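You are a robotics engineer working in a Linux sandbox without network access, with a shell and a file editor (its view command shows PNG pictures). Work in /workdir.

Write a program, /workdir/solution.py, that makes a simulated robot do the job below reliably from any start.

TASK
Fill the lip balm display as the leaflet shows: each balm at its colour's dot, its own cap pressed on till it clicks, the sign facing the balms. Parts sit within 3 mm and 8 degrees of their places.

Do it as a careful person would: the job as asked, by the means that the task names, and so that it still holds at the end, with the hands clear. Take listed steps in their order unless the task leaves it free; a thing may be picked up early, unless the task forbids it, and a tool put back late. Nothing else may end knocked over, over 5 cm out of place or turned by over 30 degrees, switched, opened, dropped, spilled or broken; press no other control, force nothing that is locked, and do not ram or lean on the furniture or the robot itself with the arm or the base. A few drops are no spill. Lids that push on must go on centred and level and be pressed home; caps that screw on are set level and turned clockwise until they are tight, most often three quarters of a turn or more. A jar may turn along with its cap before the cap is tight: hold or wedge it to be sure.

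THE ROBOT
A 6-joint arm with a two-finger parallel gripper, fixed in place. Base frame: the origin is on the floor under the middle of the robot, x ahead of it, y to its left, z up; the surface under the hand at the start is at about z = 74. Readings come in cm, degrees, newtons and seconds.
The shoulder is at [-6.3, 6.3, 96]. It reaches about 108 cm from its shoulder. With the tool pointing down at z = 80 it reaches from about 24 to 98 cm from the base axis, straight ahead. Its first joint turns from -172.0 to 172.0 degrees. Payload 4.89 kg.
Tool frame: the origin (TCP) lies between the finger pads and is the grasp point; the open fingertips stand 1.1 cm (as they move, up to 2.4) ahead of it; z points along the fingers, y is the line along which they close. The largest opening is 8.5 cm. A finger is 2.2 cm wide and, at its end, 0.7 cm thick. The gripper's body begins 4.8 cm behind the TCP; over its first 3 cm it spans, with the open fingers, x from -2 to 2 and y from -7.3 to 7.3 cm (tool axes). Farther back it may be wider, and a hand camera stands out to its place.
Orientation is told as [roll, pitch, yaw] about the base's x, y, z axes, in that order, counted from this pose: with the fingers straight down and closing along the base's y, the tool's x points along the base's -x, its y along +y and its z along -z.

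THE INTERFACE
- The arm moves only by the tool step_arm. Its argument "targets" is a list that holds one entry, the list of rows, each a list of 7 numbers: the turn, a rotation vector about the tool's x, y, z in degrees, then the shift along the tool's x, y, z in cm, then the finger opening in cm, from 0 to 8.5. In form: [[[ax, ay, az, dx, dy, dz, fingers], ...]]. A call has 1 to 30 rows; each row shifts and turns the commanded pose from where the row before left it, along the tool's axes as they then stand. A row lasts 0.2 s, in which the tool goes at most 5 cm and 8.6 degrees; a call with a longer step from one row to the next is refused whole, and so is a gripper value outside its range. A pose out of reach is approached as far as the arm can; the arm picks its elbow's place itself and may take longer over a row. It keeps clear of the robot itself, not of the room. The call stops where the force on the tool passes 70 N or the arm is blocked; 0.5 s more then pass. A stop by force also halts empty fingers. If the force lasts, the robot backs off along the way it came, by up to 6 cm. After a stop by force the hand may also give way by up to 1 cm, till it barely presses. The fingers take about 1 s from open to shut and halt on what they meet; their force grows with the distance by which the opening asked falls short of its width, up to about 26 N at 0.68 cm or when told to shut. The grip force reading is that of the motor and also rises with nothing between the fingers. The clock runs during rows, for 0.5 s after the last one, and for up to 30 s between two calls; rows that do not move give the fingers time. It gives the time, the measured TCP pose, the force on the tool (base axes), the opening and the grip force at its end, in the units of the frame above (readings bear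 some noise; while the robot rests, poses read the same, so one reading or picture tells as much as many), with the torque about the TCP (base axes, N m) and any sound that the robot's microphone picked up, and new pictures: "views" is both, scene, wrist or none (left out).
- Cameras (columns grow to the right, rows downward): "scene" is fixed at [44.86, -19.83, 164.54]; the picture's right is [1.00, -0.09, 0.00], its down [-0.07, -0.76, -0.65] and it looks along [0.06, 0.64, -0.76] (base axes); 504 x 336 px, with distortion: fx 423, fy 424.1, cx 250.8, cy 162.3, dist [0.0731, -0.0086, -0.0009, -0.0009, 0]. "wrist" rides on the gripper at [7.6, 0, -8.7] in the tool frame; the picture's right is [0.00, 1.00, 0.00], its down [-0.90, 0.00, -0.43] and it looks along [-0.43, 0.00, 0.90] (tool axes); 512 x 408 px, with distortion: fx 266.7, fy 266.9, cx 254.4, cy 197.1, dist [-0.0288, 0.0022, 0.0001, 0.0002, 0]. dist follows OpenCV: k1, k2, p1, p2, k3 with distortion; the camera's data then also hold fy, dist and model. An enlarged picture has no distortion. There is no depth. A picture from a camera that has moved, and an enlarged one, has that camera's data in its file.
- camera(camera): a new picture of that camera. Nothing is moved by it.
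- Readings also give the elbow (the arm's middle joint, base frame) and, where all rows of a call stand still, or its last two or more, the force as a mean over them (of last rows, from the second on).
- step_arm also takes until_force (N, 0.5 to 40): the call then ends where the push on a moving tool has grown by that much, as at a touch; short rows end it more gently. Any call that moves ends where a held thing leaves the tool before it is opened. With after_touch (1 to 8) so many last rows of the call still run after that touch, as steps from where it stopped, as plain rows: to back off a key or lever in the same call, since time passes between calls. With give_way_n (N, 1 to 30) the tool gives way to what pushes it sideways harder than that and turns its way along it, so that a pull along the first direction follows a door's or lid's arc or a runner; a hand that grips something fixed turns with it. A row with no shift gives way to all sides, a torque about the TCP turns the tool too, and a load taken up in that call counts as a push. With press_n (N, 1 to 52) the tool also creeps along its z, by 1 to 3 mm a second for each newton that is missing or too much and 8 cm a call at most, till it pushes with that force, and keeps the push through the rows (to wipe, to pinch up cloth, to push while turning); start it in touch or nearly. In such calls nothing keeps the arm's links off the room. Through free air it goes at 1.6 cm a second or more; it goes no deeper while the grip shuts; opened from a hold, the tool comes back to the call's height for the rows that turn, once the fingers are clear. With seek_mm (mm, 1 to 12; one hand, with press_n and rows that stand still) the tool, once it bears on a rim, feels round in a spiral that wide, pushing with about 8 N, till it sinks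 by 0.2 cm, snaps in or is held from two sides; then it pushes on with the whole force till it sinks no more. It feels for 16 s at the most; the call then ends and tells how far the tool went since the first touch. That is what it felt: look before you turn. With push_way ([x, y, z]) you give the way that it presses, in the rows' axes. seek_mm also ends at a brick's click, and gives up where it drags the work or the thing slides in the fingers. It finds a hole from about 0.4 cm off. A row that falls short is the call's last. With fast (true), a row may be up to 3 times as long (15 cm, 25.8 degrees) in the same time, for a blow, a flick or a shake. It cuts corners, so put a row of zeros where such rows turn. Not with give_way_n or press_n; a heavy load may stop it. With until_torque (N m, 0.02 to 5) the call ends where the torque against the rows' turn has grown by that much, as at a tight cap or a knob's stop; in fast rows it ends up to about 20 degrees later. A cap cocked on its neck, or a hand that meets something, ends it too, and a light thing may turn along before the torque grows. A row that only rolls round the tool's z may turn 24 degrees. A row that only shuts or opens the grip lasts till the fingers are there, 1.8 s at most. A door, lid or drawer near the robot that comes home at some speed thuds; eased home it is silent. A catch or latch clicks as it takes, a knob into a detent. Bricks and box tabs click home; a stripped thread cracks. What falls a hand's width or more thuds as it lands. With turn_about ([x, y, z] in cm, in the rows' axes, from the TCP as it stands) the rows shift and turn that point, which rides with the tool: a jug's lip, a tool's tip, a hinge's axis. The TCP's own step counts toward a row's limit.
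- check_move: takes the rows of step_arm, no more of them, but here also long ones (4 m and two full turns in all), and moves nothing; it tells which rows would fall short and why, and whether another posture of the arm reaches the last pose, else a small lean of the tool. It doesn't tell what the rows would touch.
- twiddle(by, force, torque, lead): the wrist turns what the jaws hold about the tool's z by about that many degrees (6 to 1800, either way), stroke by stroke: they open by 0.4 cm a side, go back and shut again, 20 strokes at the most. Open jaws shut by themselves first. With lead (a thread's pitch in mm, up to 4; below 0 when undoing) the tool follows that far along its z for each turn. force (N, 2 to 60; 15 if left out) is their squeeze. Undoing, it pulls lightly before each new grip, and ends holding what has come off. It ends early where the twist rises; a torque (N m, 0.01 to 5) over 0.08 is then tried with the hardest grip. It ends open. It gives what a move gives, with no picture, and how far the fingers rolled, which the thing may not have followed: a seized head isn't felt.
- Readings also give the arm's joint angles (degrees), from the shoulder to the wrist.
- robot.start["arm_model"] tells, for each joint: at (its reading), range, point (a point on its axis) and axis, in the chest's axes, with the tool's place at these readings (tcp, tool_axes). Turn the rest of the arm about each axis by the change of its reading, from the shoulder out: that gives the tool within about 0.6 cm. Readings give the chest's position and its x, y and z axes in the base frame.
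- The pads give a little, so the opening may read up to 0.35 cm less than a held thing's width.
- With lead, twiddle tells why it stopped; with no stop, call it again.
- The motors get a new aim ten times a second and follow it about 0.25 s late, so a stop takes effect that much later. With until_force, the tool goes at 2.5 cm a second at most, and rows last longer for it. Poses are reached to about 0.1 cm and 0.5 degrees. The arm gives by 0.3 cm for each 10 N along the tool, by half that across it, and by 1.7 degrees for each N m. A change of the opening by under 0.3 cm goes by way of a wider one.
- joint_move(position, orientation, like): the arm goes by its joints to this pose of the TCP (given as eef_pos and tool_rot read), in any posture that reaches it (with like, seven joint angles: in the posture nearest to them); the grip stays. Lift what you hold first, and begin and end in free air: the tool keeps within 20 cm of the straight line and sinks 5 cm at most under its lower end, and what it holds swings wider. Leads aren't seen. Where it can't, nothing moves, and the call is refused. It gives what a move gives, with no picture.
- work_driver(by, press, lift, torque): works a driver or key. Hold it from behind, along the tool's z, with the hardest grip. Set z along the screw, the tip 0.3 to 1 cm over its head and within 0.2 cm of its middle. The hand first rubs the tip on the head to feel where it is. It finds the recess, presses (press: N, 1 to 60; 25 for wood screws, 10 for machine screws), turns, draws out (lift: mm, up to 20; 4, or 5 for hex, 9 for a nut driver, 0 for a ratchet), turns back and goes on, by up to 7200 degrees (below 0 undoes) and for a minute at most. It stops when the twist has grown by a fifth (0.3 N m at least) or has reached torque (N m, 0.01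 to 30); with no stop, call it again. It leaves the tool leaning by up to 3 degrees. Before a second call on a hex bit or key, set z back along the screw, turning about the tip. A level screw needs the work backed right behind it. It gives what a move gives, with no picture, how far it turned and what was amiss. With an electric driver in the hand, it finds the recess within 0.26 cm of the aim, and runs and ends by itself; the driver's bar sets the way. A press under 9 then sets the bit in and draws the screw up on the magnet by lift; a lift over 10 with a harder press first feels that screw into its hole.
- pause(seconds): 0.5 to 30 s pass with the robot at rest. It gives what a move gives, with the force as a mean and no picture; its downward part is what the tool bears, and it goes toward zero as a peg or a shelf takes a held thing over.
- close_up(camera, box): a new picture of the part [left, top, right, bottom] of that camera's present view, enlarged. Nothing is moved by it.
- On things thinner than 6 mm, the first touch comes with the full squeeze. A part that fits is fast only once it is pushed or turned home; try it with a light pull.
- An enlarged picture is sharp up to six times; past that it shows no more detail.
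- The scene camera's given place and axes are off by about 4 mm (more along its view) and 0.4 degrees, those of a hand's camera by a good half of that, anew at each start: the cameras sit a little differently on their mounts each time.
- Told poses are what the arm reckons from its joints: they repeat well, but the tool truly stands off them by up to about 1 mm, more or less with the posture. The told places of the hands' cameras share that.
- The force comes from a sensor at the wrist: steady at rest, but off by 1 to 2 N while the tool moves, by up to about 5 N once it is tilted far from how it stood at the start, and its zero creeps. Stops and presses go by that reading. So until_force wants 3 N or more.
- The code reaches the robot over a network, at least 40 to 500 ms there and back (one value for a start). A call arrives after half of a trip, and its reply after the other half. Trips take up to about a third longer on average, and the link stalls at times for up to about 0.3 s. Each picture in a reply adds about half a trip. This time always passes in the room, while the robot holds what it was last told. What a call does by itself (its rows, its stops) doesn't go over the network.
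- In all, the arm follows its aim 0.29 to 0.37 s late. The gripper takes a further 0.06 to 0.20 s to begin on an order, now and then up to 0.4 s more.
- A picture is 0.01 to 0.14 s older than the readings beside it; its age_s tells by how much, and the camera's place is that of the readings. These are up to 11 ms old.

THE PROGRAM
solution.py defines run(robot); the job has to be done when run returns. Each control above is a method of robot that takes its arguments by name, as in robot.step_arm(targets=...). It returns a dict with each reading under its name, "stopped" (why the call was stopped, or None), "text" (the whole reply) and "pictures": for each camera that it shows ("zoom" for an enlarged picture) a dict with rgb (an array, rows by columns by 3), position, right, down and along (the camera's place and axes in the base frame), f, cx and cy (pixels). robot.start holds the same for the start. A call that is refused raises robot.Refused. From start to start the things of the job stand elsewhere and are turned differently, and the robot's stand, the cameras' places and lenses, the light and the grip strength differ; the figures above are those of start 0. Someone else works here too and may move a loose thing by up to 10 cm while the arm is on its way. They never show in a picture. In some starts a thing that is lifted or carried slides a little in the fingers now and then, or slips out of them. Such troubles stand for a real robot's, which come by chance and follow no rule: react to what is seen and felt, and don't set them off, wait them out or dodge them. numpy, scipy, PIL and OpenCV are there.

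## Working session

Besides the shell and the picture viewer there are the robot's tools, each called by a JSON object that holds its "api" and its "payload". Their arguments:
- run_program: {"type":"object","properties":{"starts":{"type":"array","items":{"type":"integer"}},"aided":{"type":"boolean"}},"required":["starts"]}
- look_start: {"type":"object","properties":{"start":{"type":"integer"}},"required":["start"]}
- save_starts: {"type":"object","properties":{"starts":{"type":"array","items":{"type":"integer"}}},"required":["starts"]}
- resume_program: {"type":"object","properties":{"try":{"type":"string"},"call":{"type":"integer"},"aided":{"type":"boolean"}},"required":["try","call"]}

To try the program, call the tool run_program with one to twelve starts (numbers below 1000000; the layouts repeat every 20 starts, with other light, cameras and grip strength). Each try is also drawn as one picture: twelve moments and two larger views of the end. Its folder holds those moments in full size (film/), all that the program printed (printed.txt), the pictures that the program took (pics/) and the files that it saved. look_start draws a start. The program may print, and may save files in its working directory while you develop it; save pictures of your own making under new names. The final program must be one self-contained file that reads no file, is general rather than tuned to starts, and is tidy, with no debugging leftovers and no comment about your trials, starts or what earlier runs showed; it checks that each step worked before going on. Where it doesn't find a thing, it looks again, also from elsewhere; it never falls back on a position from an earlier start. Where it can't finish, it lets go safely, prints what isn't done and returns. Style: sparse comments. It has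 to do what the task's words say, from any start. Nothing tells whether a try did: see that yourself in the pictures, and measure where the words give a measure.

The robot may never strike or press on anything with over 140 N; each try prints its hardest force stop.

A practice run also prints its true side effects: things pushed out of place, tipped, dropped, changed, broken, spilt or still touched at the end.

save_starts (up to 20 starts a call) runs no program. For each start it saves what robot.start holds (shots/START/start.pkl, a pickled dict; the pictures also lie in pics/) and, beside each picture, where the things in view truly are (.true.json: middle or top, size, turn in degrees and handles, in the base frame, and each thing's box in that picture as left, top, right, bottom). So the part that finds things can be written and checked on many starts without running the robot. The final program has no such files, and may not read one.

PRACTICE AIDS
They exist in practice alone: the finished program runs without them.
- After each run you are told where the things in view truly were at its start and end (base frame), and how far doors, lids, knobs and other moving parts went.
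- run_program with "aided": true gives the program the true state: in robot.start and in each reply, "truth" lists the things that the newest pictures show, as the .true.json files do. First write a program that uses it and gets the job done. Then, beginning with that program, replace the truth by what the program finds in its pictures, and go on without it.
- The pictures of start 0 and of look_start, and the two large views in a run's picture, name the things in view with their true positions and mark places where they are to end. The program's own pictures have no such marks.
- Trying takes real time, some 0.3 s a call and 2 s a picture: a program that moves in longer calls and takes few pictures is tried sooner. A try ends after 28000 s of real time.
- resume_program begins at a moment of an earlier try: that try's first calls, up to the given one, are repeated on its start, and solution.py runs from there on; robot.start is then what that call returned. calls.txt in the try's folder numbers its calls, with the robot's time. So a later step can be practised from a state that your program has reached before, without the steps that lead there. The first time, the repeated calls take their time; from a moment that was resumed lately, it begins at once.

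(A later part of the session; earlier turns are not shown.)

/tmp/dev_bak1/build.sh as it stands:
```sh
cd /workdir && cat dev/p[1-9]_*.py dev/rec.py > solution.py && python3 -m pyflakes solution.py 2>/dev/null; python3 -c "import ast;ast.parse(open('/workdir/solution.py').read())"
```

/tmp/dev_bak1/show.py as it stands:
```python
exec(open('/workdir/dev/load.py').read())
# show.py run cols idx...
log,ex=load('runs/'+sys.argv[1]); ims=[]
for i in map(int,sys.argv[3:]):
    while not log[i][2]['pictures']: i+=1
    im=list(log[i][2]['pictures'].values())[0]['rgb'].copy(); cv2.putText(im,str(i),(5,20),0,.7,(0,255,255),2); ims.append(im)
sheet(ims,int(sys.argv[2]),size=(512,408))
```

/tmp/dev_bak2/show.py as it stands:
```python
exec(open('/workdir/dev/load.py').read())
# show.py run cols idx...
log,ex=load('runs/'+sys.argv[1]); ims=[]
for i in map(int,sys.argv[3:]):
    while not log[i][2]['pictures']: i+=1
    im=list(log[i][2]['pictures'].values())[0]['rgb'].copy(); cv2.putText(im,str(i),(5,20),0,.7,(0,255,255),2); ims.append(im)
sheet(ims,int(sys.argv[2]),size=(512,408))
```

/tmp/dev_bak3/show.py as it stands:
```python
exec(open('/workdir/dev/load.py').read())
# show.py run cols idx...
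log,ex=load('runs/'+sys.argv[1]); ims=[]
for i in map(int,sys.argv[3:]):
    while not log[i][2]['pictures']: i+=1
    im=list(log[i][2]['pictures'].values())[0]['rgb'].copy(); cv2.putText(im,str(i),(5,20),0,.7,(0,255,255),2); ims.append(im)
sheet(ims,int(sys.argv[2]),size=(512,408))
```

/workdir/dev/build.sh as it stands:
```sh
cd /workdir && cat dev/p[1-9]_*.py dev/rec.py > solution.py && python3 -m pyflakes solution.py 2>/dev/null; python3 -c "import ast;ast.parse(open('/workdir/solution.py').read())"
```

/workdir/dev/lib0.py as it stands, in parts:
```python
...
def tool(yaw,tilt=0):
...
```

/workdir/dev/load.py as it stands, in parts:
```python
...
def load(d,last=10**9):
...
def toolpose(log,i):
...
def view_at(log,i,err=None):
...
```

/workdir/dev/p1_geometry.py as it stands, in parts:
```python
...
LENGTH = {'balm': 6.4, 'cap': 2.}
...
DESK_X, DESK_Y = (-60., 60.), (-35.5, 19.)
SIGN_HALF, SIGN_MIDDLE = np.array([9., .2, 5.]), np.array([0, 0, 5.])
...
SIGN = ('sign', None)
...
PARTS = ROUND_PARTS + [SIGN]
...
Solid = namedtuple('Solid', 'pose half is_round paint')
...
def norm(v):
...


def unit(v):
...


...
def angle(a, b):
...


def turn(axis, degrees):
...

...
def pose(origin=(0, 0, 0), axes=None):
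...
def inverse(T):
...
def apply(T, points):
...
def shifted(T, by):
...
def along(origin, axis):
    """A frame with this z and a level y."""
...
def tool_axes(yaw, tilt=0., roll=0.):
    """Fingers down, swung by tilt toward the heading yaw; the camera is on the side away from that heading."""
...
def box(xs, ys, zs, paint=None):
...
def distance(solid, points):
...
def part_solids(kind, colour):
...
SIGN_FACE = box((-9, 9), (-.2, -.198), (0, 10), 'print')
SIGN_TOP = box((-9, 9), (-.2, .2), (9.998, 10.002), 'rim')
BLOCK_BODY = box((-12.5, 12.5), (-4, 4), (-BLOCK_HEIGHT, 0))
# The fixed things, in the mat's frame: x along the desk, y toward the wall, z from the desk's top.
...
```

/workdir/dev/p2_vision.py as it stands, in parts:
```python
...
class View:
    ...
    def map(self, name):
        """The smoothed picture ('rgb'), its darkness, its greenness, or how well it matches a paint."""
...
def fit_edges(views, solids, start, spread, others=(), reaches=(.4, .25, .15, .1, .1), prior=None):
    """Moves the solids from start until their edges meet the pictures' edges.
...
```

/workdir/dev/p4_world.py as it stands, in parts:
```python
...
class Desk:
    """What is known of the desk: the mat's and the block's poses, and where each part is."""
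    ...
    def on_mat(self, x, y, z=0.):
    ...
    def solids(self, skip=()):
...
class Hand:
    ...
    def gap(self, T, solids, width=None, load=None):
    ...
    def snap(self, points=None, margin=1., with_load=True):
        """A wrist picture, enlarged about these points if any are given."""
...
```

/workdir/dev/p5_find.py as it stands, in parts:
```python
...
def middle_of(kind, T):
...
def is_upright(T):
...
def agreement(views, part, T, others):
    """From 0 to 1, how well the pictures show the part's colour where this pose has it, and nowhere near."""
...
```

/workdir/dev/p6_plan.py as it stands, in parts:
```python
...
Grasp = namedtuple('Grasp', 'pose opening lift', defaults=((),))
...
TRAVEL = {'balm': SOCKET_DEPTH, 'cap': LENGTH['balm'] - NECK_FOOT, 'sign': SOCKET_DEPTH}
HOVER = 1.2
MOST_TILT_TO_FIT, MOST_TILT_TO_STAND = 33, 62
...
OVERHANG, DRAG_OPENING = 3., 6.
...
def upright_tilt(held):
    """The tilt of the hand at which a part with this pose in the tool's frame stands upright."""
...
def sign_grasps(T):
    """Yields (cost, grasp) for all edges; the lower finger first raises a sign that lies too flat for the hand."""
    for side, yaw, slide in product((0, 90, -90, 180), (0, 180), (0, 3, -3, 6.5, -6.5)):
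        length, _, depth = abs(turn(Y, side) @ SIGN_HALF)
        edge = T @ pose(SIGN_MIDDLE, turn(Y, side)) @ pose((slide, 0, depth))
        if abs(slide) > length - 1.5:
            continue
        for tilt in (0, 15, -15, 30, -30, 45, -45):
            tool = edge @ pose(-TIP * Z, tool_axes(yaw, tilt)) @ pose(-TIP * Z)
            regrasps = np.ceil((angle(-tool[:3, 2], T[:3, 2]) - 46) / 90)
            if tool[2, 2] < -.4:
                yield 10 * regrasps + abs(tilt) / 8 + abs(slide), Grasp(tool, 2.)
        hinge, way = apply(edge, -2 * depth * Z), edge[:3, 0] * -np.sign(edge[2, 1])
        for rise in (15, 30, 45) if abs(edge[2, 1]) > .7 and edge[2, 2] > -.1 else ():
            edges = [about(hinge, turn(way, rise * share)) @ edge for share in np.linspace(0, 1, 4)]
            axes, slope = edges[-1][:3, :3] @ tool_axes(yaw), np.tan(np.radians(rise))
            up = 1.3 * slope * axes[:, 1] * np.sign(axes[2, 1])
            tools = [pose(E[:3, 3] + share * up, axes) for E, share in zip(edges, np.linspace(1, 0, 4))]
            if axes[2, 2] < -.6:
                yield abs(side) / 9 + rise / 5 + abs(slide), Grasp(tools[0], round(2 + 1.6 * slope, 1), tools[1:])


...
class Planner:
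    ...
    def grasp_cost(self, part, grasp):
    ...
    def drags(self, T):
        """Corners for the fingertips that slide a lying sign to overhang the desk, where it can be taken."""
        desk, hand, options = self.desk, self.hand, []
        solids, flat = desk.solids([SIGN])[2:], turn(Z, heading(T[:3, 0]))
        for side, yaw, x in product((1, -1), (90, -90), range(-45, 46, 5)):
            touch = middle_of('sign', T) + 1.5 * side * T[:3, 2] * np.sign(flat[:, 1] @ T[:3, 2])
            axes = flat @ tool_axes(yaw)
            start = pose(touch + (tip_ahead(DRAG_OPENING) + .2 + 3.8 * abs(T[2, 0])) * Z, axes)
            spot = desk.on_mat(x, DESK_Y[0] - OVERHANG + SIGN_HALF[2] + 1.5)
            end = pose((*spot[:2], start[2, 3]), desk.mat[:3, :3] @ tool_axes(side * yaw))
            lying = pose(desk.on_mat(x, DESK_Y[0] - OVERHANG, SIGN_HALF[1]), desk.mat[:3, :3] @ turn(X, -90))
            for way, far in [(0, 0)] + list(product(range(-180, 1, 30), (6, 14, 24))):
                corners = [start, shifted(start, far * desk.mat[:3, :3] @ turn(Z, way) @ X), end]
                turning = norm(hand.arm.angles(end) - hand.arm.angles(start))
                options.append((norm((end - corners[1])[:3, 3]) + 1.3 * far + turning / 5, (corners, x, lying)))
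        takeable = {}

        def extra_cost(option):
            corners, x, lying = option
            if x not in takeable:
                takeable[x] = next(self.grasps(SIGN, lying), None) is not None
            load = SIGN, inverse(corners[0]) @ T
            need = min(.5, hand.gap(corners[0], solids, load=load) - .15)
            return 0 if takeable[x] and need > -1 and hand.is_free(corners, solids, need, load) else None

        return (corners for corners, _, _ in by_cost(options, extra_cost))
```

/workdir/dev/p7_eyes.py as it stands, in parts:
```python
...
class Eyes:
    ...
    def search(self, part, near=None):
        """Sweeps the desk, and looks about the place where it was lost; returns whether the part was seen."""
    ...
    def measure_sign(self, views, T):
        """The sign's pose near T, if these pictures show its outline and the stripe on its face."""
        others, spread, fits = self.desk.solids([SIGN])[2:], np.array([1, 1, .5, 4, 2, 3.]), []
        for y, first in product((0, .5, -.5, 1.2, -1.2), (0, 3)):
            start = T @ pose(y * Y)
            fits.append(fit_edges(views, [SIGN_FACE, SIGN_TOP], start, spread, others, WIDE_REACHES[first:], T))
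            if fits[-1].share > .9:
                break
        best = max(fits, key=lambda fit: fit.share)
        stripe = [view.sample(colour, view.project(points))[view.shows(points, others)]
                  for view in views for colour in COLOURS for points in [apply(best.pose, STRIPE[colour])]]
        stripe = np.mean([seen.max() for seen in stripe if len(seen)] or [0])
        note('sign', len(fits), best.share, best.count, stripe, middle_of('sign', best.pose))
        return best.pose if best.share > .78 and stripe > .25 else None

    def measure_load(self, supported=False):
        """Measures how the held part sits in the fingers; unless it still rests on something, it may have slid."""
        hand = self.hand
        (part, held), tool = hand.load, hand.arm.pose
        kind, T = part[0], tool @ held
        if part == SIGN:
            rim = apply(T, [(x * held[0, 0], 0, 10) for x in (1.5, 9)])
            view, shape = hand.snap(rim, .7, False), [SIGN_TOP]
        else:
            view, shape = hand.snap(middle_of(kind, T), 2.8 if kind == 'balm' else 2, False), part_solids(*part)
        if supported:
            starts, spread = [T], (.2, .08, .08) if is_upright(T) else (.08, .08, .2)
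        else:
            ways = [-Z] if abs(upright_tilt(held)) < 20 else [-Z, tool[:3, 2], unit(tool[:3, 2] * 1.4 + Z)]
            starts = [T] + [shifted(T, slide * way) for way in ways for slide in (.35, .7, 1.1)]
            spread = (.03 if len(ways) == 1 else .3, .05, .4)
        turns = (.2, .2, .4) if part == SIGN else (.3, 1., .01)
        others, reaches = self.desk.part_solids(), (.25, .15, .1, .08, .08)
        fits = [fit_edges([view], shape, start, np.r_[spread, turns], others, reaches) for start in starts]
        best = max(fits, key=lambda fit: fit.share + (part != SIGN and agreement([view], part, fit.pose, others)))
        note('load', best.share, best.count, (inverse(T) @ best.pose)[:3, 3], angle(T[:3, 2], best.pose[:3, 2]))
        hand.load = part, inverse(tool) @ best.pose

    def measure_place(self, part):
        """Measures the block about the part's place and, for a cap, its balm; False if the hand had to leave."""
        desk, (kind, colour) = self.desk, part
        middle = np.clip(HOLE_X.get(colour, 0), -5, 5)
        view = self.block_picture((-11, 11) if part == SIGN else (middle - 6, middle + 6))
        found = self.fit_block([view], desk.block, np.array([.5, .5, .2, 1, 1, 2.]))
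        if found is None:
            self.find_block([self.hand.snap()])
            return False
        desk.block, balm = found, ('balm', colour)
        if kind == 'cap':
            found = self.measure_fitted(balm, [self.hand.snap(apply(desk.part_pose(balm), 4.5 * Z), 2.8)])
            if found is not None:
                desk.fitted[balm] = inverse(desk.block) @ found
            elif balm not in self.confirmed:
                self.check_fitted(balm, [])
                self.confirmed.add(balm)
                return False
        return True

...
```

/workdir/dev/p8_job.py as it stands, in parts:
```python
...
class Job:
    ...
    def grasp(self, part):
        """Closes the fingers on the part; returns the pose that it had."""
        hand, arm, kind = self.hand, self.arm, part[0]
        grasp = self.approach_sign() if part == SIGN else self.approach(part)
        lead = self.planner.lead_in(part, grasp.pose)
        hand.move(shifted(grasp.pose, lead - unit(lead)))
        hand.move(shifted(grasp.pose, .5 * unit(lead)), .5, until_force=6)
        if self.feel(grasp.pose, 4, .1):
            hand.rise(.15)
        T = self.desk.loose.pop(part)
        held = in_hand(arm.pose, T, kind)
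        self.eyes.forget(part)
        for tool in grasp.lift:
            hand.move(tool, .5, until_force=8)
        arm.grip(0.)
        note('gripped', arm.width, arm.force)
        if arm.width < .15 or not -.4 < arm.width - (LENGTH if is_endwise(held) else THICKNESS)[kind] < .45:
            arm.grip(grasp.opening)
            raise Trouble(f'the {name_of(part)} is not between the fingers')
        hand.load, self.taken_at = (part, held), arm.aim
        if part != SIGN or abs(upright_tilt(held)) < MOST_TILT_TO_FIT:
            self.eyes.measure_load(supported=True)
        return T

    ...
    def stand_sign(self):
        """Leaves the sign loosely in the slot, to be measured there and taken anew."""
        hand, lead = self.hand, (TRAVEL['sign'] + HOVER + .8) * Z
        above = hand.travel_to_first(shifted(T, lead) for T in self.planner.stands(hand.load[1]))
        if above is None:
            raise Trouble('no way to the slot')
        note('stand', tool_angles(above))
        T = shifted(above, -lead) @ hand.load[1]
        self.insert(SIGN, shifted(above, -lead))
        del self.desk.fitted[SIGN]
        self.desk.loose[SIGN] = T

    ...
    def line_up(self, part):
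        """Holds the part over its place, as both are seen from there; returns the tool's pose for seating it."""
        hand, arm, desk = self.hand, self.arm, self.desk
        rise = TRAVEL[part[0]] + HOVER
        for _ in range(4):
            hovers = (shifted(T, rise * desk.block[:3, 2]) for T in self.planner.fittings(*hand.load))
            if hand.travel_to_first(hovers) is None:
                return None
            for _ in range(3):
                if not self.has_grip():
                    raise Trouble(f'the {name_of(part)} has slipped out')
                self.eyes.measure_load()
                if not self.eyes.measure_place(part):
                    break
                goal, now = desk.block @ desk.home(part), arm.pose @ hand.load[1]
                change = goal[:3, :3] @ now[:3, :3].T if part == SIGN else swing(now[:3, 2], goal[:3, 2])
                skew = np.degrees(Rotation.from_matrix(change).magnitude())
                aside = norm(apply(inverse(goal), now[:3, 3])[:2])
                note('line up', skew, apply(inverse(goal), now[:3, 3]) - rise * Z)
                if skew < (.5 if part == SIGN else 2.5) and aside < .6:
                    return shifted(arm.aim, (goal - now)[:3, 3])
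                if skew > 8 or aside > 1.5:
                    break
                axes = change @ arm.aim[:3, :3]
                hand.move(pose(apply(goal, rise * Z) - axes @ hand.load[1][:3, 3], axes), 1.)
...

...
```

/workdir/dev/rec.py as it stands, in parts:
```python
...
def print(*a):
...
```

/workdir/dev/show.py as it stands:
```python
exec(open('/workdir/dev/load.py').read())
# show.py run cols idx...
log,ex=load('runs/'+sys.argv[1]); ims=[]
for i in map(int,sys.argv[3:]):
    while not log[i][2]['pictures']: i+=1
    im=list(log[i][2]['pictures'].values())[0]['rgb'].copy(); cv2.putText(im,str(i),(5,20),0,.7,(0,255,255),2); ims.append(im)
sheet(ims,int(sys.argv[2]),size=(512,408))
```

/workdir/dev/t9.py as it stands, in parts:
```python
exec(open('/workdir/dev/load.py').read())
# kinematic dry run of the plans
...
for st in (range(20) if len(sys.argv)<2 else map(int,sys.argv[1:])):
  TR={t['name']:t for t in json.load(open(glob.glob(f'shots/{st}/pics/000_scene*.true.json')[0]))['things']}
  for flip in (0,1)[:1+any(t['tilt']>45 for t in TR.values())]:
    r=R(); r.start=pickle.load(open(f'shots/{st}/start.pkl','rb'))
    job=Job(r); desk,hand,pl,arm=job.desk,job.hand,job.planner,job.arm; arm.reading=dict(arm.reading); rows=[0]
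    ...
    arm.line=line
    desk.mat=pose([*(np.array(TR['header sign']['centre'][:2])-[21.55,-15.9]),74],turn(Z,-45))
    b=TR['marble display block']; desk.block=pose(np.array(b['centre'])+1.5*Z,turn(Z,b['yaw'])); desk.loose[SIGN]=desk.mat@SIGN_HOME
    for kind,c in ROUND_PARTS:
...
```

```bash
cd /workdir; cat > dev/t26.py <<'EOF'
exec(open('/workdir/dev/load.py').read())
def note(*a): pass
class R: pass
src=open('/workdir/dev/p6_plan.py').read().replace("axes[2, 2] < -.6","axes[2, 2] < -.2"); exec(src)
for st in range(0,40,3):
    TR={t['name']:t for t in json.load(open(glob.glob(f'shots/{st}/pics/000_scene*.true.json')[0]))['things']}
    r=R(); r.start=pickle.load(open(f'shots/{st}/start.pkl','rb'))
    job=Job(r); desk,hand,pl,arm=job.desk,job.hand,job.planner,job.arm
    desk.mat=pose([*(np.array(TR['header sign']['centre'][:2])-[21.55,-15.9]),74],turn(Z,-45))
    b=TR['marble display block']; desk.block=pose(np.array(b['centre'])+1.5*Z,turn(Z,b['yaw']))
    out=[]
    for x in range(-50,51,10):
        lying = pose(desk.on_mat(x, DESK_Y[0] - OVERHANG, SIGN_HALF[1]), desk.mat[:3, :3] @ turn(X, -90))
        desk.loose[SIGN]=lying
        s=set()
        for c,g in sign_grasps(lying):
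            if c<10 and pl.grasp_cost(SIGN,g) is not None and all(hand.gap(T,desk.solids([SIGN]),g.opening)>0 for T in g.lift): s.add('%d%s'%(round(angle(g.pose[:3,2],-Z)),'a' if g.pose[2,1]>0 else 'b'))
        out.append(f'{x}:'+','.join(sorted(s)))
    print(st,desk.mat[:2,3].round(1),' '.join(out))
EOF
python3 dev/t26.py
```

```text
0 [57.  53.8] -50: -40: -30: -20: -10: 0: 10: 20: 30: 40: 50:
3 [60.4 57.3] -50: -40: -30: -20: -10: 0: 10: 20: 30: 40: 50:
6 [57.  39.7] -50: -40: -30: -20: -10: 0: 10: 20: 30: 40: 50:
9 [57.  39.7] -50: -40: -30: -20: -10: 0: 10: 20: 30: 40: 50:
12 [60.4 43.2] -50: -40: -30: -20: -10: 0: 10: 20: 30: 40: 50:
15 [49.9 53.8] -50: -40: -30: -20: -10: 0: 10: 20: 30: 40: 50:
18 [60.4 50.3] -50: -40: -30: -20: -10: 0: 10: 20: 30: 40: 50:
21 [49.9 46.7] -50: -40: -30: -20: -10: 0: 10: 20: 30: 40: 50:
24 [49.9 39.7] -50: -40: -30: -20: -10: 0: 10: 20: 30: 40: 50:
27 [60.4 50.3] -50: -40: -30: -20: -10: 0: 10: 20: 30: 40: 50:
30 [53.4 50.3] -50: -40: -30: -20: -10: 0: 10: 20: 30: 40: 50:
33 [49.9 39.7] -50: -40: -30: -20: -10: 0: 10: 20: 30: 40: 50:
36 [57.  39.7] -50: -40: -30: -20: -10: 0: 10: 20: 30: 40: 50:
39 [57.  46.7] -50: -40: -30: -20: -10: 0: 10: 20: 30: 40: 50:
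```

```bash
cd /workdir; sed -i 's/if c<10 and/if len(g.lift) and/' dev/t26.py; python3 dev/t26.py
```

```text
0 [57.  53.8] -50:45a,45b,60a,60b -40:45a,45b,60a,60b -30:45a,45b,75a,75b -20:75a,75b -10: 0: 10: 20: 30:45a,60a 40:45a,60a 50:45a,60a
3 [60.4 57.3] -50:45a,45b,60a,60b -40:45a,45b -30:45a,45b,75a,75b -20:75a,75b -10: 0: 10: 20: 30:45a,45b,60a 40:45a,45b,60a 50:45a,60a
6 [57.  39.7] -50:45a,45b,60a,60b -40:45a,45b -30: -20: -10: 0: 10: 20:45a,60a,60b 30:45a,60a,60b 40:45a,60a,60b 50:45a,60a,60b
9 [57.  39.7] -50:45a,45b,60a,60b -40:45a,45b -30: -20: -10: 0: 10: 20:45a,60a,60b 30:45a,60a,60b 40:45a,60a,60b 50:45a,60a,60b
12 [60.4 43.2] -50:45a,45b,60a,60b -40:45a,45b,75a,75b -30:75a,75b -20: -10: 0: 10: 20:45a,60a 30:45a,60a 40:45a,60a 50:45a,60a
15 [49.9 53.8] -50:45a,45b,60a,60b -40:45a,45b,60a,60b -30:45a,45b -20:75a,75b -10: 0: 10: 20: 30: 40:45a,60a 50:45a,60a
18 [60.4 50.3] -50:45a,45b,60a,60b -40:45a,45b -30:75a,75b -20: -10: 0: 10: 20: 30:45a,60a 40:45a,60a 50:45a,60a
21 [49.9 46.7] -50:45a,45b,60a,60b -40:45a,45b,60a,60b -30:45a,45b -20: -10: 0: 10: 20: 30:45a,60a,60b 40:45a,60a,60b 50:45a,60a,60b
24 [49.9 39.7] -50:45a,45b,60a,60b -40:45a,45b,60a,60b -30: -20: -10: 0: 10: 20:75a,75b 30:45a,45b,60a,60b,75a,75b 40:45a,45b,60a,60b,75a,75b 50:45a,60a,60b
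27 [60.4 50.3] -50:45a,45b,60a,60b -40:45a,45b -30:75a,75b -20: -10: 0: 10: 20: 30:45a,60a 40:45a,60a 50:45a,60a
30 [53.4 50.3] -50:45a,45b,60a,60b -40:45a,45b,60a,60b -30:45a,45b,75a,75b -20:75a,75b -10: 0: 10: 20: 30:45a,60a 40:45a,60a 50:45a,60a
33 [49.9 39.7] -50:45a,45b,60a,60b -40:45a,45b,60a,60b -30: -20: -10: 0: 10: 20:75a,75b 30:45a,45b,60a,60b,75a,75b 40:45a,45b,60a,60b,75a,75b 50:45a,60a,60b
36 [57.  39.7] -50:45a,45b,60a,60b -40:45a,45b -30: -20: -10: 0: 10: 20:45a,60a,60b 30:45a,60a,60b 40:45a,60a,60b 50:45a,60a,60b
39 [57.  46.7] -50:45a,45b,60a,60b -40:45a,45b -30:75a,75b -20: -10: 0: 10: 20: 30:45a,60a 40:45a,60a 50:45a,60a
```

```bash
cd /workdir; grep -n "PRINT" runs/016_start82/notes.txt | cut -c1-150; awk '$1>=330 && $1<=432' runs/016_start82/notes.txt | grep -v -E " (block|ends|feel) " | cut -c1-150 | head -90; cat dev/t22.py dev/t23.py
```

```text
170:265 t518 PRINT setback: the blue cap does not go home
181:276 t538 PRINT setback: the blue cap does not go home
275:450 t868 PRINT setback: injected drop
279:460 t884 PRINT setback: the sign is not to be seen
280:462 t887 PRINT not done: sign
281:462 t887 PRINT WALL 1293 s, calls 463 (1186 s), pictures 110 (158 s)
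340 t666 examined (cap green) 2 False [68.35 22.90 74.86] [0.50 -0.86 -0.00]
340 t666 grasp (cap green) [-59.77 -45.00 -0.00] 3.30
344 t672 examined (cap green) 3 False [68.33 22.89 74.87] [0.51 -0.86 -0.01]
348 t681 gripped 1.72 [1.22 -0.80 -0.55]
349 t681 load 0.59 32 [0.01 0.07 -0.11] 0.16
353 t690 rest [-60.00 44.75 -0.00]
359 t704 grasp (cap green) [15.00 -0.00 0.00] 3.30
364 t712 examined (cap green) 1 False [68.28 22.76 75.10] [0.00 -0.00 1.00]
368 t721 gripped 1.72 [-0.01 0.39 0.39]
369 t721 load 0.91 23 [-0.06 -0.01 0.00] 0.03
373 t729 load 0.96 24 [0.00 -0.03 0.04] 0.01
375 t729 fitted (balm green) 0.67 [0.02 0.01 0.01] 1.01
375 t729 line up 2.01 [0.16 0.20 0.41]
379 t742 seated 0.01 [0.50 -0.10 2.20] (snap)
383 t746 fitted (cap green) 0.75 [-0.12 -0.03 0.05] 2.52
384 t748 grasp (cap blue) [45.00 -0.00 0.00] 3.30
388 t752 examined (cap blue) 1 None [37.26 42.32 74.97] [-0.87 0.50 0.00]
392 t759 examined (cap blue) 2 False [37.30 42.33 74.94] [-0.86 0.51 0.00]
392 t759 grasp (cap blue) [-30.51 45.00 0.00] 3.30
394 t763 examined (cap blue) 3 False [37.28 42.36 74.92] [-0.86 0.51 0.01]
398 t772 gripped 1.72 [0.94 1.00 0.80]
399 t772 load 0.54 28 [-0.00 0.01 -0.02] 0.06
403 t781 rest [0.00 -45.14 0.00]
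409 t795 grasp (cap blue) [60.00 -0.00 0.00] 3.30
414 t802 examined (cap blue) 1 False [34.46 45.42 75.09] [-0.00 0.00 1.00]
418 t811 gripped 1.72 [0.38 -0.03 0.36]
419 t811 load 0.79 28 [-0.03 -0.08 0.01] 0.06
423 t819 load 0.92 25 [-0.00 0.02 0.03] 0.03
425 t819 fitted (balm blue) 0.74 [-0.00 -0.03 0.02] 0.62
425 t819 line up 0.72 [-0.05 -0.02 -0.21]
429 t830 seated -0.03 [-0.20 -0.60 2.20] (snap)
import glob,re,numpy as np
rows=[]
for f in sorted(glob.glob('runs/01[2-6]*/notes.txt')):
    part=None; prev=''
    for l in open(f):
        w=l.split()
        if len(w)<3: continue
        if w[2]=='grasp': part=w[3][1:]+' '+w[4][:-1]
        if w[2]=='load' and prev!='gripped':
            v=[float(x) for x in re.search(r'\[(.*?)\]',l).group(1).split()]
            rows.append((f[5:16],w[0],part,float(w[3]),int(w[4]),v))
        prev=w[2]
print(len(rows))
for k in ('balm','cap','sign'):
    r=[x for x in rows if x[2].startswith(k)]; s=np.array([x[3] for x in r])
    print(k,len(r),np.percentile(s,[1,2,5,10,25,50]).round(2))
    for x in r:
        if x[3]<.33 or np.linalg.norm(x[5])>.3: print('  ',x)
exec(open('/workdir/dev/load.py').read())
import re
n=0
for d in sorted(glob.glob('runs/0*')):
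    if not os.path.exists(d+'/notes.txt') or not os.path.exists(d+'/log.pkl'): continue
    log,ex=pickle.load(open(d+'/log.pkl','rb')); part=None; prev=''; first=None; inj=False
    for l in open(d+'/notes.txt'):
        w=l.split()
        if len(w)<3 or not w[0].isdigit(): continue
        if w[2]=='grasp': part=(w[3][1:],w[4][:-1])
        if w[2]=='INJECT' and w[3]=='drop': first=None
        if w[2]=='load' and part:
            i=int(w[0]); name={'balm':'%s lip balm','cap':'%s balm cap','sign':'header sign%.0s'}[part[0]]%part[1]
            t=[t for t in log[i][2].get('truth') or [] if t['name']==name]
            T,_=toolpose(log,i); p=apply(inverse(T),t[0]['centre']) if t else None
            if prev=='gripped': first=p
            elif first is not None and p is not None:
                n+=1
                if norm(p-first)>.3: print(d,i,part,(p-first).round(2),'tilt',t[0]['tilt'],l.split('load')[1].strip()[:40])
                first=None
        prev=w[2]
print(n)
```

```bash
cd /workdir; awk '$1>=250 && $1<=285' runs/016_start82/notes.txt | grep -v -E " (ends) " | cut -c1-150; python3 dev/t23.py; python3 dev/show.py 016_start82 3 253 258 268
```

```text
250 t491 load 0.18 34 [-0.05 -0.00 -1.12] 0.01
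251 t491 block 0.95 163 [-0.00 -0.01 0.01]
252 t491 fitted (balm blue) 0.34 [-0.00 -0.02 -0.00] 1.58
252 t491 fitted (balm blue) 0.00 [0.00 0.00 0.00] 0.00
255 t497 fitted (balm blue) 0.48 [-0.02 -0.00 -0.02] 1.27
257 t500 load 0.29 51 [-0.01 -0.06 -1.09] 0.04
258 t500 block 0.92 147 [-0.03 0.05 -0.00]
259 t500 fitted (balm blue) 0.40 [0.00 -0.00 0.00] 0.76
259 t500 line up 1.67 [0.17 0.16 -1.10]
261 t504 feel False [-0.04 0.06 0.03] [0.30 -0.50 0.50]
262 t508 feel False [-0.04 0.08 0.13] [0.00 0.40 1.00]
263 t511 feel True [-0.07 0.02 -1.64] [-0.30 -0.50 2.20]
264 t515 feel False [0.12 -0.01 -0.39] [-1.20 -0.10 9.70]
264 t515 seated -0.48 [-1.20 -0.10 9.70] ()
265 t518 TRACE 
265 t518 PRINT setback: the blue cap does not go home
268 t520 load 0.15 53 [-0.00 0.02 -0.12] 0.03
269 t520 block 0.95 146 [0.04 -0.01 0.01]
270 t520 fitted (balm blue) 0.72 [-0.00 -0.01 0.01] 1.33
270 t520 line up 1.27 [0.15 -0.02 -0.11]
272 t524 feel False [0.03 0.01 0.01] [-0.20 -0.10 1.40]
273 t528 feel False [0.08 0.06 0.09] [0.50 0.10 0.50]
274 t532 feel True [0.11 0.01 -1.63] [0.40 -0.30 3.50]
275 t536 feel True [-0.07 -0.04 -1.00] [0.80 0.40 0.40]
275 t536 seated 0.12 [0.80 0.40 0.40] ()
276 t538 TRACE 
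276 t538 PRINT setback: the blue cap does not go home
280 t545 rest [-30.00 1.35 0.00]
281 t547 feel False [0.06 -0.06 -0.01] [0.20 -1.00 0.60]
282 t553 feel False [-0.06 -0.02 0.09] [0.20 0.30 0.80]
runs/008_start0 322 ('cap', 'green') [-0.03 -0.06  0.79] tilt 3 0.46 26 0.00 [-0.30 0.04 -0.08] [-0.01 0
runs/009_start27 363 ('sign', 'None') [-0.07  0.02  0.63] tilt 1 1.00 34 0.01 [0.02 0.05 -0.82] [-0.13 0.
runs/012_start32 360 ('cap', 'blue') [-0.01 -0.01  0.94] tilt 0 0.69 32 0.01 [-0.00 -0.02 -1.01] [-0.00 
runs/012_start32 483 ('sign', 'None') [-0.03 -0.03  0.38] tilt 0 1.00 34 -0.00 [0.01 -0.02 -0.29] [0.07 0
runs/013_start44 327 ('sign', 'None') [0.05 0.04 0.68] tilt 0 1.00 34 -0.00 [0.02 0.03 -0.43] [-0.07 0
runs/016_start65 173 ('cap', 'yellow') [-0.    0.04  1.1 ] tilt 2 0.97 32 [-0.00 0.01 -1.25] 0.11
runs/016_start82 250 ('cap', 'blue') [1.02 0.01 1.06] tilt 3 0.18 34 [-0.05 -0.00 -1.12] 0.01
628
```

View /workdir/pics/a.png

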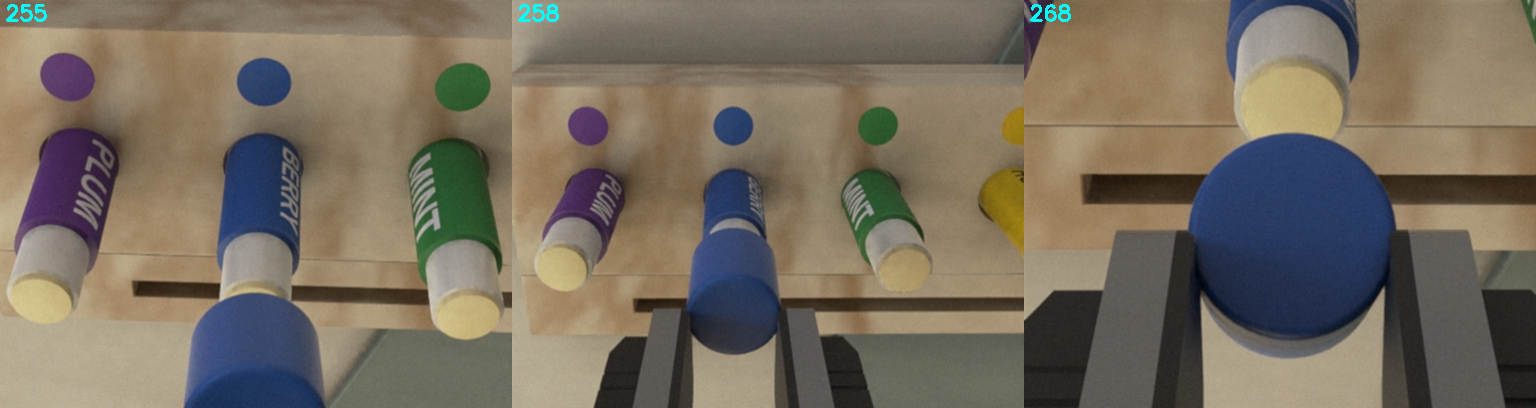

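```bash
cd /workdir; cp -r dev /tmp/dev_bak4; python3 - <<'EOF'
import re
p='/workdir/dev/p1_geometry.py'; s=open(p).read()
s=s.replace("""SIGN_TOP = box((-9, 9), (-.2, .2), (9.998, 10.002), 'rim')
""","""# The sign's rims, the top one first; each has its z pointing outward.
SIGN_RIMS = [Solid(pose(SIGN_MIDDLE, turn(Y, side)) @ pose(depth * Z), np.array([length, .2, .002]), False, 'rim')
             for side, length, depth in ((0, 9, 5), (90, 5, 9), (-90, 5, 9), (180, 9, 5))]
""")
open(p,'w').write(s)
p='/workdir/dev/p6_plan.py'; s=open(p).read()
s=s.replace("""    for side, yaw, slide in product((0, 90, -90, 180), (0, 180), (0, 3, -3, 6.5, -6.5)):
        length, _, depth = abs(turn(Y, side) @ SIGN_HALF)
        edge = T @ pose(SIGN_MIDDLE, turn(Y, side)) @ pose((slide, 0, depth))
        if abs(slide) > length - 1.5:
            continue
""","""    for rim, yaw, slide in product(SIGN_RIMS, (0, 180), (0, 3, -3, 6.5, -6.5)):
        edge = T @ rim.pose @ pose(slide * X)
        if abs(slide) > rim.half[0] - 1.5:
            continue
""")
s=s.replace("""        hinge, way = apply(edge, -2 * depth * Z), edge[:3, 0] * -np.sign(edge[2, 1])
        for rise in (15, 30, 45) if""","""        hinge, way = apply(T, 2 * SIGN_MIDDLE - rim.pose[:3, 3]), edge[:3, 0] * -np.sign(edge[2, 1])
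        for rise in (15, 30) if""")
s=s.replace("""            if axes[2, 2] < -.6:
                yield abs(side) / 9 + rise / 5 + abs(slide), Grasp(tools[0], round(2 + 1.6 * slope, 1), tools[1:])
""","""            if axes[2, 2] < -.45:
                cost = angle(rim.pose[:3, 2], Z) / 9 + rise / 5 + abs(slide)
                yield cost, Grasp(tools[0], round(2 + 1.6 * slope, 1), tools[1:])
""")
s=s.replace("product((1, -1), (90, -90), range(-45, 46, 5))","product((1, -1), (90, -90), range(-48, 49, 4))")
open(p,'w').write(s)
p='/workdir/dev/p7_eyes.py'; s=open(p).read()
s=s.replace("[SIGN_FACE, SIGN_TOP]","[SIGN_FACE, SIGN_RIMS[0]]")
a=s.index("    def measure_load("); b=s.index("    def measure_place(")
s=s[:a]+'''    def measure_load(self, supported=False):
        """Measures how the held part sits in the fingers; unless it still rests on something, it may have slid."""
        hand = self.hand
        (part, held), tool = hand.load, hand.arm.pose
        kind, T = part[0], tool @ held
        if part == SIGN:
            rim = min(SIGN_RIMS, key=lambda rim: distance(rim, inverse(held)[:3, 3]))
            ends = np.outer((1.5, rim.half[0]), X * (held @ rim.pose)[0, 0])
            view, shape = hand.snap(apply(T @ rim.pose, ends), .7, False), [rim]
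        else:
            view, shape = hand.snap(middle_of(kind, T), 2.8 if kind == 'balm' else 2, False), part_solids(*part)
        if supported:
            slides, spread = [(0, 0)], (.2, .08, .08) if is_upright(T) else (.08, .08, .2)
        else:
            slides = product((0,) if part == SIGN else (0, .5, -.5, 1, -1), (0, .35, .7, 1.1))
            spread = (.03 if abs(upright_tilt(held)) < 20 else .3, .05, .4)
        spread = np.r_[spread, (.2, .2, .4) if part == SIGN else (.3, 1., .01)]
        others, scored = self.desk.part_solids(), []
        for aside, ahead in slides:
            start = shifted(T, tool[:3, :3] @ (aside, 0, ahead))
            fit = fit_edges([view], shape, start, spread, others, (.25, .15, .1, .08, .08))
            looks = 0 if part == SIGN else agreement([view], part, fit.pose, others)
            scored.append((fit.share + looks - SIDE_PENALTY * (aside != 0), fit))
        best = max(scored, key=lambda s: s[0])[1]
        note('load', best.share, best.count, (inverse(T) @ best.pose)[:3, 3], angle(T[:3, 2], best.pose[:3, 2]))
        hand.load = part, inverse(tool) @ best.pose

'''+s[b:]
open(p,'w').write(s)
EOF
cat > dev/t27.py <<'EOF'
exec(open('/workdir/dev/load.py').read())
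import re
from multiprocessing import Pool
def note(*a): pass
def one(d):
    out=[]
    try: log,ex=load(d)
    except Exception as e: return out
    if not ex or not log[0][2].get('truth'): return out
    err=ex[-1][2]; dk=Desk(); dk.__dict__.update(ex[-1][1]); part=None; prev=''; first=None; gains=1.
    for l in open(d+'/notes.txt'):
        w=l.split()
        if len(w)<3 or not w[0].isdigit(): continue
        if w[2]=='gains': gains=np.array([float(x) for x in re.search(r'\[(.*?)\]',l).group(1).split()])
        if w[2]=='grasp': part=(w[3][1:],w[4][:-1])
        if w[2]=='INJECT' and w[3]=='drop': first=None
        if w[2]=='load' and part and part[0]!='sign':
            i=int(w[0]); name={'balm':'%s lip balm','cap':'%s balm cap'}[part[0]]%part[1]
            t=[t for t in log[i][2].get('truth') or [] if t['name']==name]
            T,_=toolpose(log,i); p=apply(inverse(T),t[0]['centre']) if t else None
            if prev=='gripped': first=p if t and t[0]['tilt']<10 else None; ax=T[:3,:3].T@Z
            elif first is not None and p is not None:
                held=along(first-ax*LENGTH[part[0]]/2,ax); z=unit(ax*(1,0,1)); held=pose(held[:3,3]*(1,0,1),np.column_stack([np.cross(Y,z),Y,z]))
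                v=view_at(log,i,err); v.gains=gains; P=T@held; others=dk.part_solids([q for q in PARTS if q[0]!='balm' or part[0]=='balm'])
                spread=np.r_[.03 if abs(upright_tilt(held))<20 else .3,.05,.4,.3,1,.01]; res=[]; t0=time.time()
                for a,h in product((0,.5,-.5,1,-1),(0,.35,.7,1.1)):
                    f=fit_edges([v],part_solids(*part),shifted(P,T[:3,:3]@(a,0,h)),spread,others,(.25,.15,.1,.08,.08))
                    res.append((a,h,f.share,agreement([v],part,f.pose,others),apply(inverse(T),middle_of(part[0],f.pose))-p))
                out.append((d,i,part,p-first,res,time.time()-t0)); first=None
        prev=w[2]
    return out
with Pool(os.cpu_count()) as P: R=sum(P.map(one,sorted(glob.glob('runs/01[0-6]*'))),[])
pickle.dump(R,open('/tmp/t27.pkl','wb')); print(len(R))
EOF
nproc; OMP_NUM_THREADS=1 timeout 560 python3 dev/t27.py; python3 - <<'EOF'
import pickle,numpy as np
R=pickle.load(open('/tmp/t27.pkl','rb')); print('time',np.mean([r[5] for r in R]))
for d,i,part,slide,res,_ in R:
    a=max((r for r in res if r[0]==0),key=lambda r:r[2]+r[3]); b=max((r for r in res if r[0]),key=lambda r:r[2]+r[3])
    gain=b[2]+b[3]-a[2]-a[3]
    if gain>.1 or np.linalg.norm(slide)>.3 or abs(a[4][0])>.25: print(d,i,part,slide.round(2),'plain %.2f %.2f'%a[2:4],a[4].round(2),'side %.2f %.2f'%b[2:4],b[4].round(2),'gain %.2f'%gain)
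EOF
```

```text
2
446
time 0.3492634921865078
runs/012_start25 406 ('cap', 'blue') [-0.01  0.01  0.  ] plain 0.33 0.41 [ 0.03 -0.02 -0.21] side 0.41 0.48 [-1.02 -0.06  0.96] gain 0.14
runs/012_start28 133 ('balm', 'blue') [ 0.04  0.02 -0.07] plain 0.31 0.52 [-0.05  0.01  0.2 ] side 0.39 0.56 [-0.56  0.02  0.87] gain 0.12
runs/012_start30 110 ('balm', 'green') [-0.06  0.05 -0.04] plain 0.52 0.67 [ 0.07 -0.06 -0.13] side 0.62 0.73 [-0.43 -0.05  0.51] gain 0.16
runs/012_start32 133 ('balm', 'green') [-0.03  0.08 -0.04] plain 0.39 0.65 [ 0.03 -0.01 -0.11] side 0.48 0.73 [-0.48 -0.01  0.62] gain 0.17
runs/012_start32 157 ('balm', 'blue') [-0.05 -0.   -0.02] plain 0.38 0.53 [ 0.06  0.04 -0.1 ] side 0.39 0.64 [-0.95  0.05  1.26] gain 0.13
runs/012_start32 360 ('cap', 'blue') [-0.01 -0.01  0.94] plain 0.74 0.58 [ 0.01  0.03 -0.06] side 0.44 0.48 [-0.48 -0.02  0.54] gain -0.40
runs/012_start35 555 ('cap', 'blue') [-0.    0.08 -0.04] plain 0.14 0.52 [-0.   -0.06 -0.09] side 0.23 0.61 [-1.   -0.02  1.41] gain 0.18
runs/012_start36 126 ('balm', 'blue') [-0.02 -0.01 -0.01] plain 0.21 0.56 [-0.02 -0.01  0.12] side 0.40 0.65 [-0.56 -0.04  0.88] gain 0.28
runs/012_start38 241 ('balm', 'purple') [ 0.07  0.02 -0.01] plain 0.45 0.68 [-0.09  0.14  0.04] side 0.55 0.76 [-0.58  0.12  0.68] gain 0.18
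runs/013_start40 105 ('balm', 'blue') [-0.02 -0.02 -0.02] plain 0.26 0.61 [-0.    0.03 -0.01] side 0.43 0.62 [-0.46  0.01  0.54] gain 0.18
runs/013_start40 292 ('balm', 'blue') [ 0.05 -0.07 -0.05] plain 0.32 0.50 [-0.05  0.06  0.04] side 0.34 0.59 [-1.04  0.04  1.31] gain 0.11
runs/013_start46 35 ('balm', 'red') [-0.07  0.07 -0.07] plain 0.41 0.77 [ 0.09  0.06 -0.08] side 0.52 0.77 [-0.42  0.05  0.6 ] gain 0.11
runs/013_start47 145 ('balm', 'green') [-0.01  0.05 -0.01] plain 0.47 0.56 [-0.   -0.11  0.14] side 0.60 0.61 [-0.48 -0.11  0.75] gain 0.18
runs/014_start44 299 ('balm', 'blue') [ 0.06 -0.07  0.02] plain 0.32 0.71 [-0.06 -0.02  0.01] side 0.39 0.75 [-1.05  0.02  1.23] gain 0.12
runs/014_start48 155 ('balm', 'blue') [ 0.07  0.04 -0.03] plain 0.32 0.53 [-0.06 -0.02 -0.05] side 0.38 0.60 [-0.56 -0.    0.59] gain 0.12
runs/014_start51 215 ('balm', 'purple') [-0.06 -0.02  0.05] plain 0.43 0.66 [ 0.07 -0.05  0.05] side 0.70 0.75 [-0.45 -0.1   0.71] gain 0.36
runs/014_start53 127 ('balm', 'blue') [ 0.01 -0.02 -0.06] plain 0.42 0.65 [ 0.02 -0.01  0.14] side 0.53 0.70 [-0.46 -0.02  0.74] gain 0.16
runs/016_start64 108 ('balm', 'green') [0.02 0.11 0.02] plain 0.60 0.69 [ 0.01  0.04 -0.27] side 0.72 0.75 [-0.58  0.02  0.59] gain 0.18
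runs/016_start64 156 ('balm', 'purple') [-0.05  0.19  0.01] plain 0.65 0.69 [ 0.08 -0.02 -0.23] side 0.74 0.74 [-0.5  -0.01  0.62] gain 0.14
runs/016_start65 173 ('cap', 'yellow') [-0.    0.04  1.1 ] plain 0.96 0.82 [0.01 0.13 0.08] side 0.45 0.81 [ 0.5   0.13 -0.57] gain -0.53
runs/016_start82 250 ('cap', 'blue') [1.02 0.01 1.06] plain 0.12 0.42 [-1.02  0.01  0.12] side 0.59 0.81 [-0.02 -0.04 -0.09] gain 0.87
```

```bash
cd /workdir; python3 - <<'EOF'
p='/workdir/dev/p7_eyes.py'; s=open(p).read()
a=s.index("    def measure_load("); b=s.index("    def measure_place(")
s=s[:a]+'''    def measure_load(self, supported=False):
        """Measures the held part, which may have slid unless it is still supported; returns how far sideways."""
        hand = self.hand
        (part, held), tool = hand.load, hand.arm.pose
        kind, T, across = part[0], tool @ held, unit(np.cross(tool[:3, 1], Z))
        if part == SIGN:
            rim = min(SIGN_RIMS, key=lambda rim: distance(rim, inverse(held)[:3, 3]))
            ends = np.outer((1.5, rim.half[0]), X * (held @ rim.pose)[0, 0])
            view, shape = hand.snap(apply(T @ rim.pose, ends), .7, False), [rim]
        else:
            view, shape = hand.snap(middle_of(kind, T), 2.8 if kind == 'balm' else 2, False), part_solids(*part)
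        if supported:
            slides, spread = [(0, 0)], (.2, .08, .08) if is_upright(T) else (.08, .08, .2)
        else:
            slides = product((0,) if part == SIGN else (0, .5, -.5, 1, -1), (0, .35, .7, 1.1))
            spread = (.03 if abs(upright_tilt(held)) < 20 else .3, .05, .4)
        spread = np.r_[spread, (.2, .2, .4) if part == SIGN else (.3, 1., .01)]
        others, scored = self.desk.part_solids(), []
        for aside, down in slides:
            start = shifted(T, aside * across + down * np.cross(tool[:3, 1], across))
            fit = fit_edges([view], shape, start, spread, others, (.25, .15, .1, .08, .08))
            looks = 0 if part == SIGN else agreement([view], part, fit.pose, others)
            # One picture hardly tells a slide along its line of sight, so one to the side needs clear proof.
            scored.append((fit.share + looks - .55 * bool(aside), abs(aside), fit))
        _, aside, best = max(scored, key=lambda s: s[0])
        note('load', best.share, best.count, (inverse(T) @ best.pose)[:3, 3], angle(T[:3, 2], best.pose[:3, 2]))
        hand.load = part, inverse(tool) @ best.pose
        return aside

'''+s[b:]
open(p,'w').write(s)
p='/workdir/dev/p8_job.py'; s=open(p).read()
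s=s.replace("""                self.eyes.measure_load()
                if not self.eyes.measure_place(part):""","""                if self.eyes.measure_load() > .6:
                    return None
                if not self.eyes.measure_place(part):""")
s=s.replace("""        hand, lead = self.hand, (TRAVEL['sign'] + HOVER + .8) * Z
""","""        hand, lead = self.hand, (TRAVEL['sign'] + HOVER + .8) * Z
        self.eyes.measure_load()
""")
s=s.replace("""        if part != SIGN or abs(upright_tilt(held)) < MOST_TILT_TO_FIT:
            self.eyes.measure_load(supported=True)
""","""        self.eyes.measure_load(supported=True)
""")
open(p,'w').write(s)
EOF
python3 - <<'EOF'
exec(open('/workdir/dev/load.py').read())
for a in [(0,0,0),(30,20,0),(100,0,60)]:
    t=tool_axes(*a); across=unit(np.cross(t[:,1],Z)); print(across.round(2),np.cross(t[:,1],across).round(2),t[:,2].round(2))
EOF
```

```text
[1. 0. 0.] [ 0.  0. -1.] [ 0.  0. -1.]
[ 0.87  0.5  -0.  ] [-0.  0. -1.] [ 0.3   0.17 -0.94]
[-0.17  0.98  0.  ] [-0.85 -0.15 -0.5 ] [-0.85 -0.15 -0.5 ]
```

```bash
cd /workdir; python3 dev/resume.py 016_start77:sign1 016_start80:sign1 016_start69:sign1 016_start75:sign1 016_start81:sign1
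```

```text
016_start77:sign1 call 390
016_start80:sign1 call 434
016_start69:sign1 call 367
016_start75:sign1 call 343
016_start81:sign1 call 318
```

{"api": "resume_program", "payload": {"try": "016_start80", "call": 434}}

```text
start 80: the program ran to its end; ended at 1250 s after 98 calls; force stops 0; side effects: none; picture: runs/018_start80/film.png
truly, at the start (base frame, cm): marble display block middle [53.5, 41.7, 76.0], turned 58.0 degrees; red lip balm middle [29.5, 89.2, 74.8], turned -134.0 degrees; orange lip balm middle [25.3, 81.7, 77.2], turned 132.0 degrees; yellow lip balm middle [46.0, 72.1, 77.8], turned 127.0 degrees; green lip balm middle [37.2, 54.9, 77.2], turned 136.0 degrees; blue lip balm middle [39.8, 70.6, 77.8], turned -108.0 degrees; purple lip balm middle [26.7, 75.4, 77.8], turned 96.0 degrees; header sign middle [78.5, 37.9, 79.6], turned -45.0 degrees; red balm cap middle [66.5, 34.9, 75.6], turned -45.0 degrees; orange balm cap middle [71.5, 23.6, 74.9], turned 135.0 degrees; yellow balm cap middle [69.6, 29.8, 75.6], turned 152.0 degrees; green balm cap middle [89.8, 27.1, 75.0], turned -7.0 degrees; blue balm cap middle [59.2, 33.9, 75.0], turned -134.0 degrees; purple balm cap middle [76.7, 32.4, 75.6], turned -45.0 degrees; lip balm kit board middle [56.9, 53.8, 75.8], turned -45.0 degrees; lip balm leaflet middle [66.9, 63.8, 89.0], turned -45.0 degrees
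truly, at the end (base frame, cm): marble display block middle [53.5, 41.7, 76.0], turned 57.0 degrees; red lip balm middle [48.6, 32.7, 78.5], turned -125.0 degrees; orange lip balm middle [50.9, 36.1, 78.7], turned 129.0 degrees; yellow lip balm middle [53.0, 39.4, 78.9], turned 116.0 degrees; green lip balm middle [55.2, 42.9, 79.0], turned 134.0 degrees; blue lip balm middle [57.4, 46.3, 79.2], turned -111.0 degrees; purple lip balm middle [59.5, 49.6, 79.3], turned 95.0 degrees; header sign middle [50.9, 43.2, 80.7], turned 57.0 degrees; red balm cap middle [48.5, 32.7, 81.2], turned -48.0 degrees; orange balm cap middle [50.8, 36.0, 81.4], turned -174.0 degrees; yellow balm cap middle [52.9, 39.3, 81.6], turned 149.0 degrees; green balm cap middle [55.1, 42.8, 81.7], turned -24.0 degrees; blue balm cap middle [57.3, 46.2, 81.9], turned -137.0 degrees; purple balm cap middle [59.4, 49.5, 82.0], turned -48.0 degrees; lip balm kit board middle [56.9, 53.8, 75.8], turned -45.0 degrees; lip balm leaflet middle [66.9, 63.8, 89.0], turned -45.0 degrees
checked True left []
WALL 302 s, calls 99 (286 s), pictures 18 (27 s)
```

{"api": "resume_program", "payload": {"try": "016_start69", "call": 367}}

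```text
start 69: the program ran to its end; ended at 749 s after 54 calls; force stops 0; side effects: none; picture: runs/019_start69/film.png
truly, at the start (base frame, cm): marble display block middle [46.1, 34.2, 76.0], turned 37.0 degrees; red lip balm middle [22.7, 66.6, 74.8], turned -128.0 degrees; orange lip balm middle [24.7, 61.6, 77.8], turned 32.0 degrees; yellow lip balm middle [45.6, 59.5, 77.8], turned -41.0 degrees; green lip balm middle [36.3, 48.8, 77.8], turned -165.0 degrees; blue lip balm middle [41.4, 58.8, 77.8], turned -45.0 degrees; purple lip balm middle [28.4, 58.1, 77.8], turned 47.0 degrees; header sign middle [78.5, 23.8, 79.6], turned -45.0 degrees; red balm cap middle [62.8, 18.9, 74.9], turned 138.0 degrees; orange balm cap middle [74.0, 11.6, 75.6], turned 15.0 degrees; yellow balm cap middle [70.7, 15.8, 75.6], turned -133.0 degrees; green balm cap middle [87.0, 6.8, 75.0], turned 120.0 degrees; blue balm cap middle [52.0, 25.4, 75.0], turned 167.0 degrees; purple balm cap middle [74.7, 17.6, 75.6], turned -4.0 degrees; lip balm leaflet middle [66.9, 49.7, 89.0], turned -45.0 degrees; lip balm kit board middle [56.9, 39.7, 75.8], turned -45.0 degrees
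truly, at the end (base frame, cm): marble display block middle [46.0, 34.2, 76.0], turned 37.0 degrees; red lip balm middle [38.4, 27.4, 78.5], turned 144.0 degrees; orange lip balm middle [41.6, 29.8, 78.7], turned 25.0 degrees; yellow lip balm middle [44.8, 32.3, 78.8], turned -47.0 degrees; green lip balm middle [48.0, 34.7, 79.0], turned -177.0 degrees; blue lip balm middle [51.1, 37.1, 79.1], turned -53.0 degrees; purple lip balm middle [54.4, 39.4, 79.3], turned 40.0 degrees; header sign middle [44.1, 36.3, 80.7], turned 37.0 degrees; red balm cap middle [38.3, 27.3, 81.2], turned 84.0 degrees; orange balm cap middle [41.5, 29.7, 81.4], turned 23.0 degrees; yellow balm cap middle [44.8, 32.2, 81.5], turned -124.0 degrees; green balm cap middle [47.9, 34.6, 81.7], turned 126.0 degrees; blue balm cap middle [51.0, 37.0, 81.9], turned 175.0 degrees; purple balm cap middle [54.3, 39.4, 82.0], turned 4.0 degrees; lip balm kit board middle [56.9, 39.7, 75.8], turned -45.0 degrees; lip balm leaflet middle [66.9, 49.7, 89.0], turned -45.0 degrees
checked True left []
WALL 129 s, calls 55 (123 s), pictures 12 (13 s)
```

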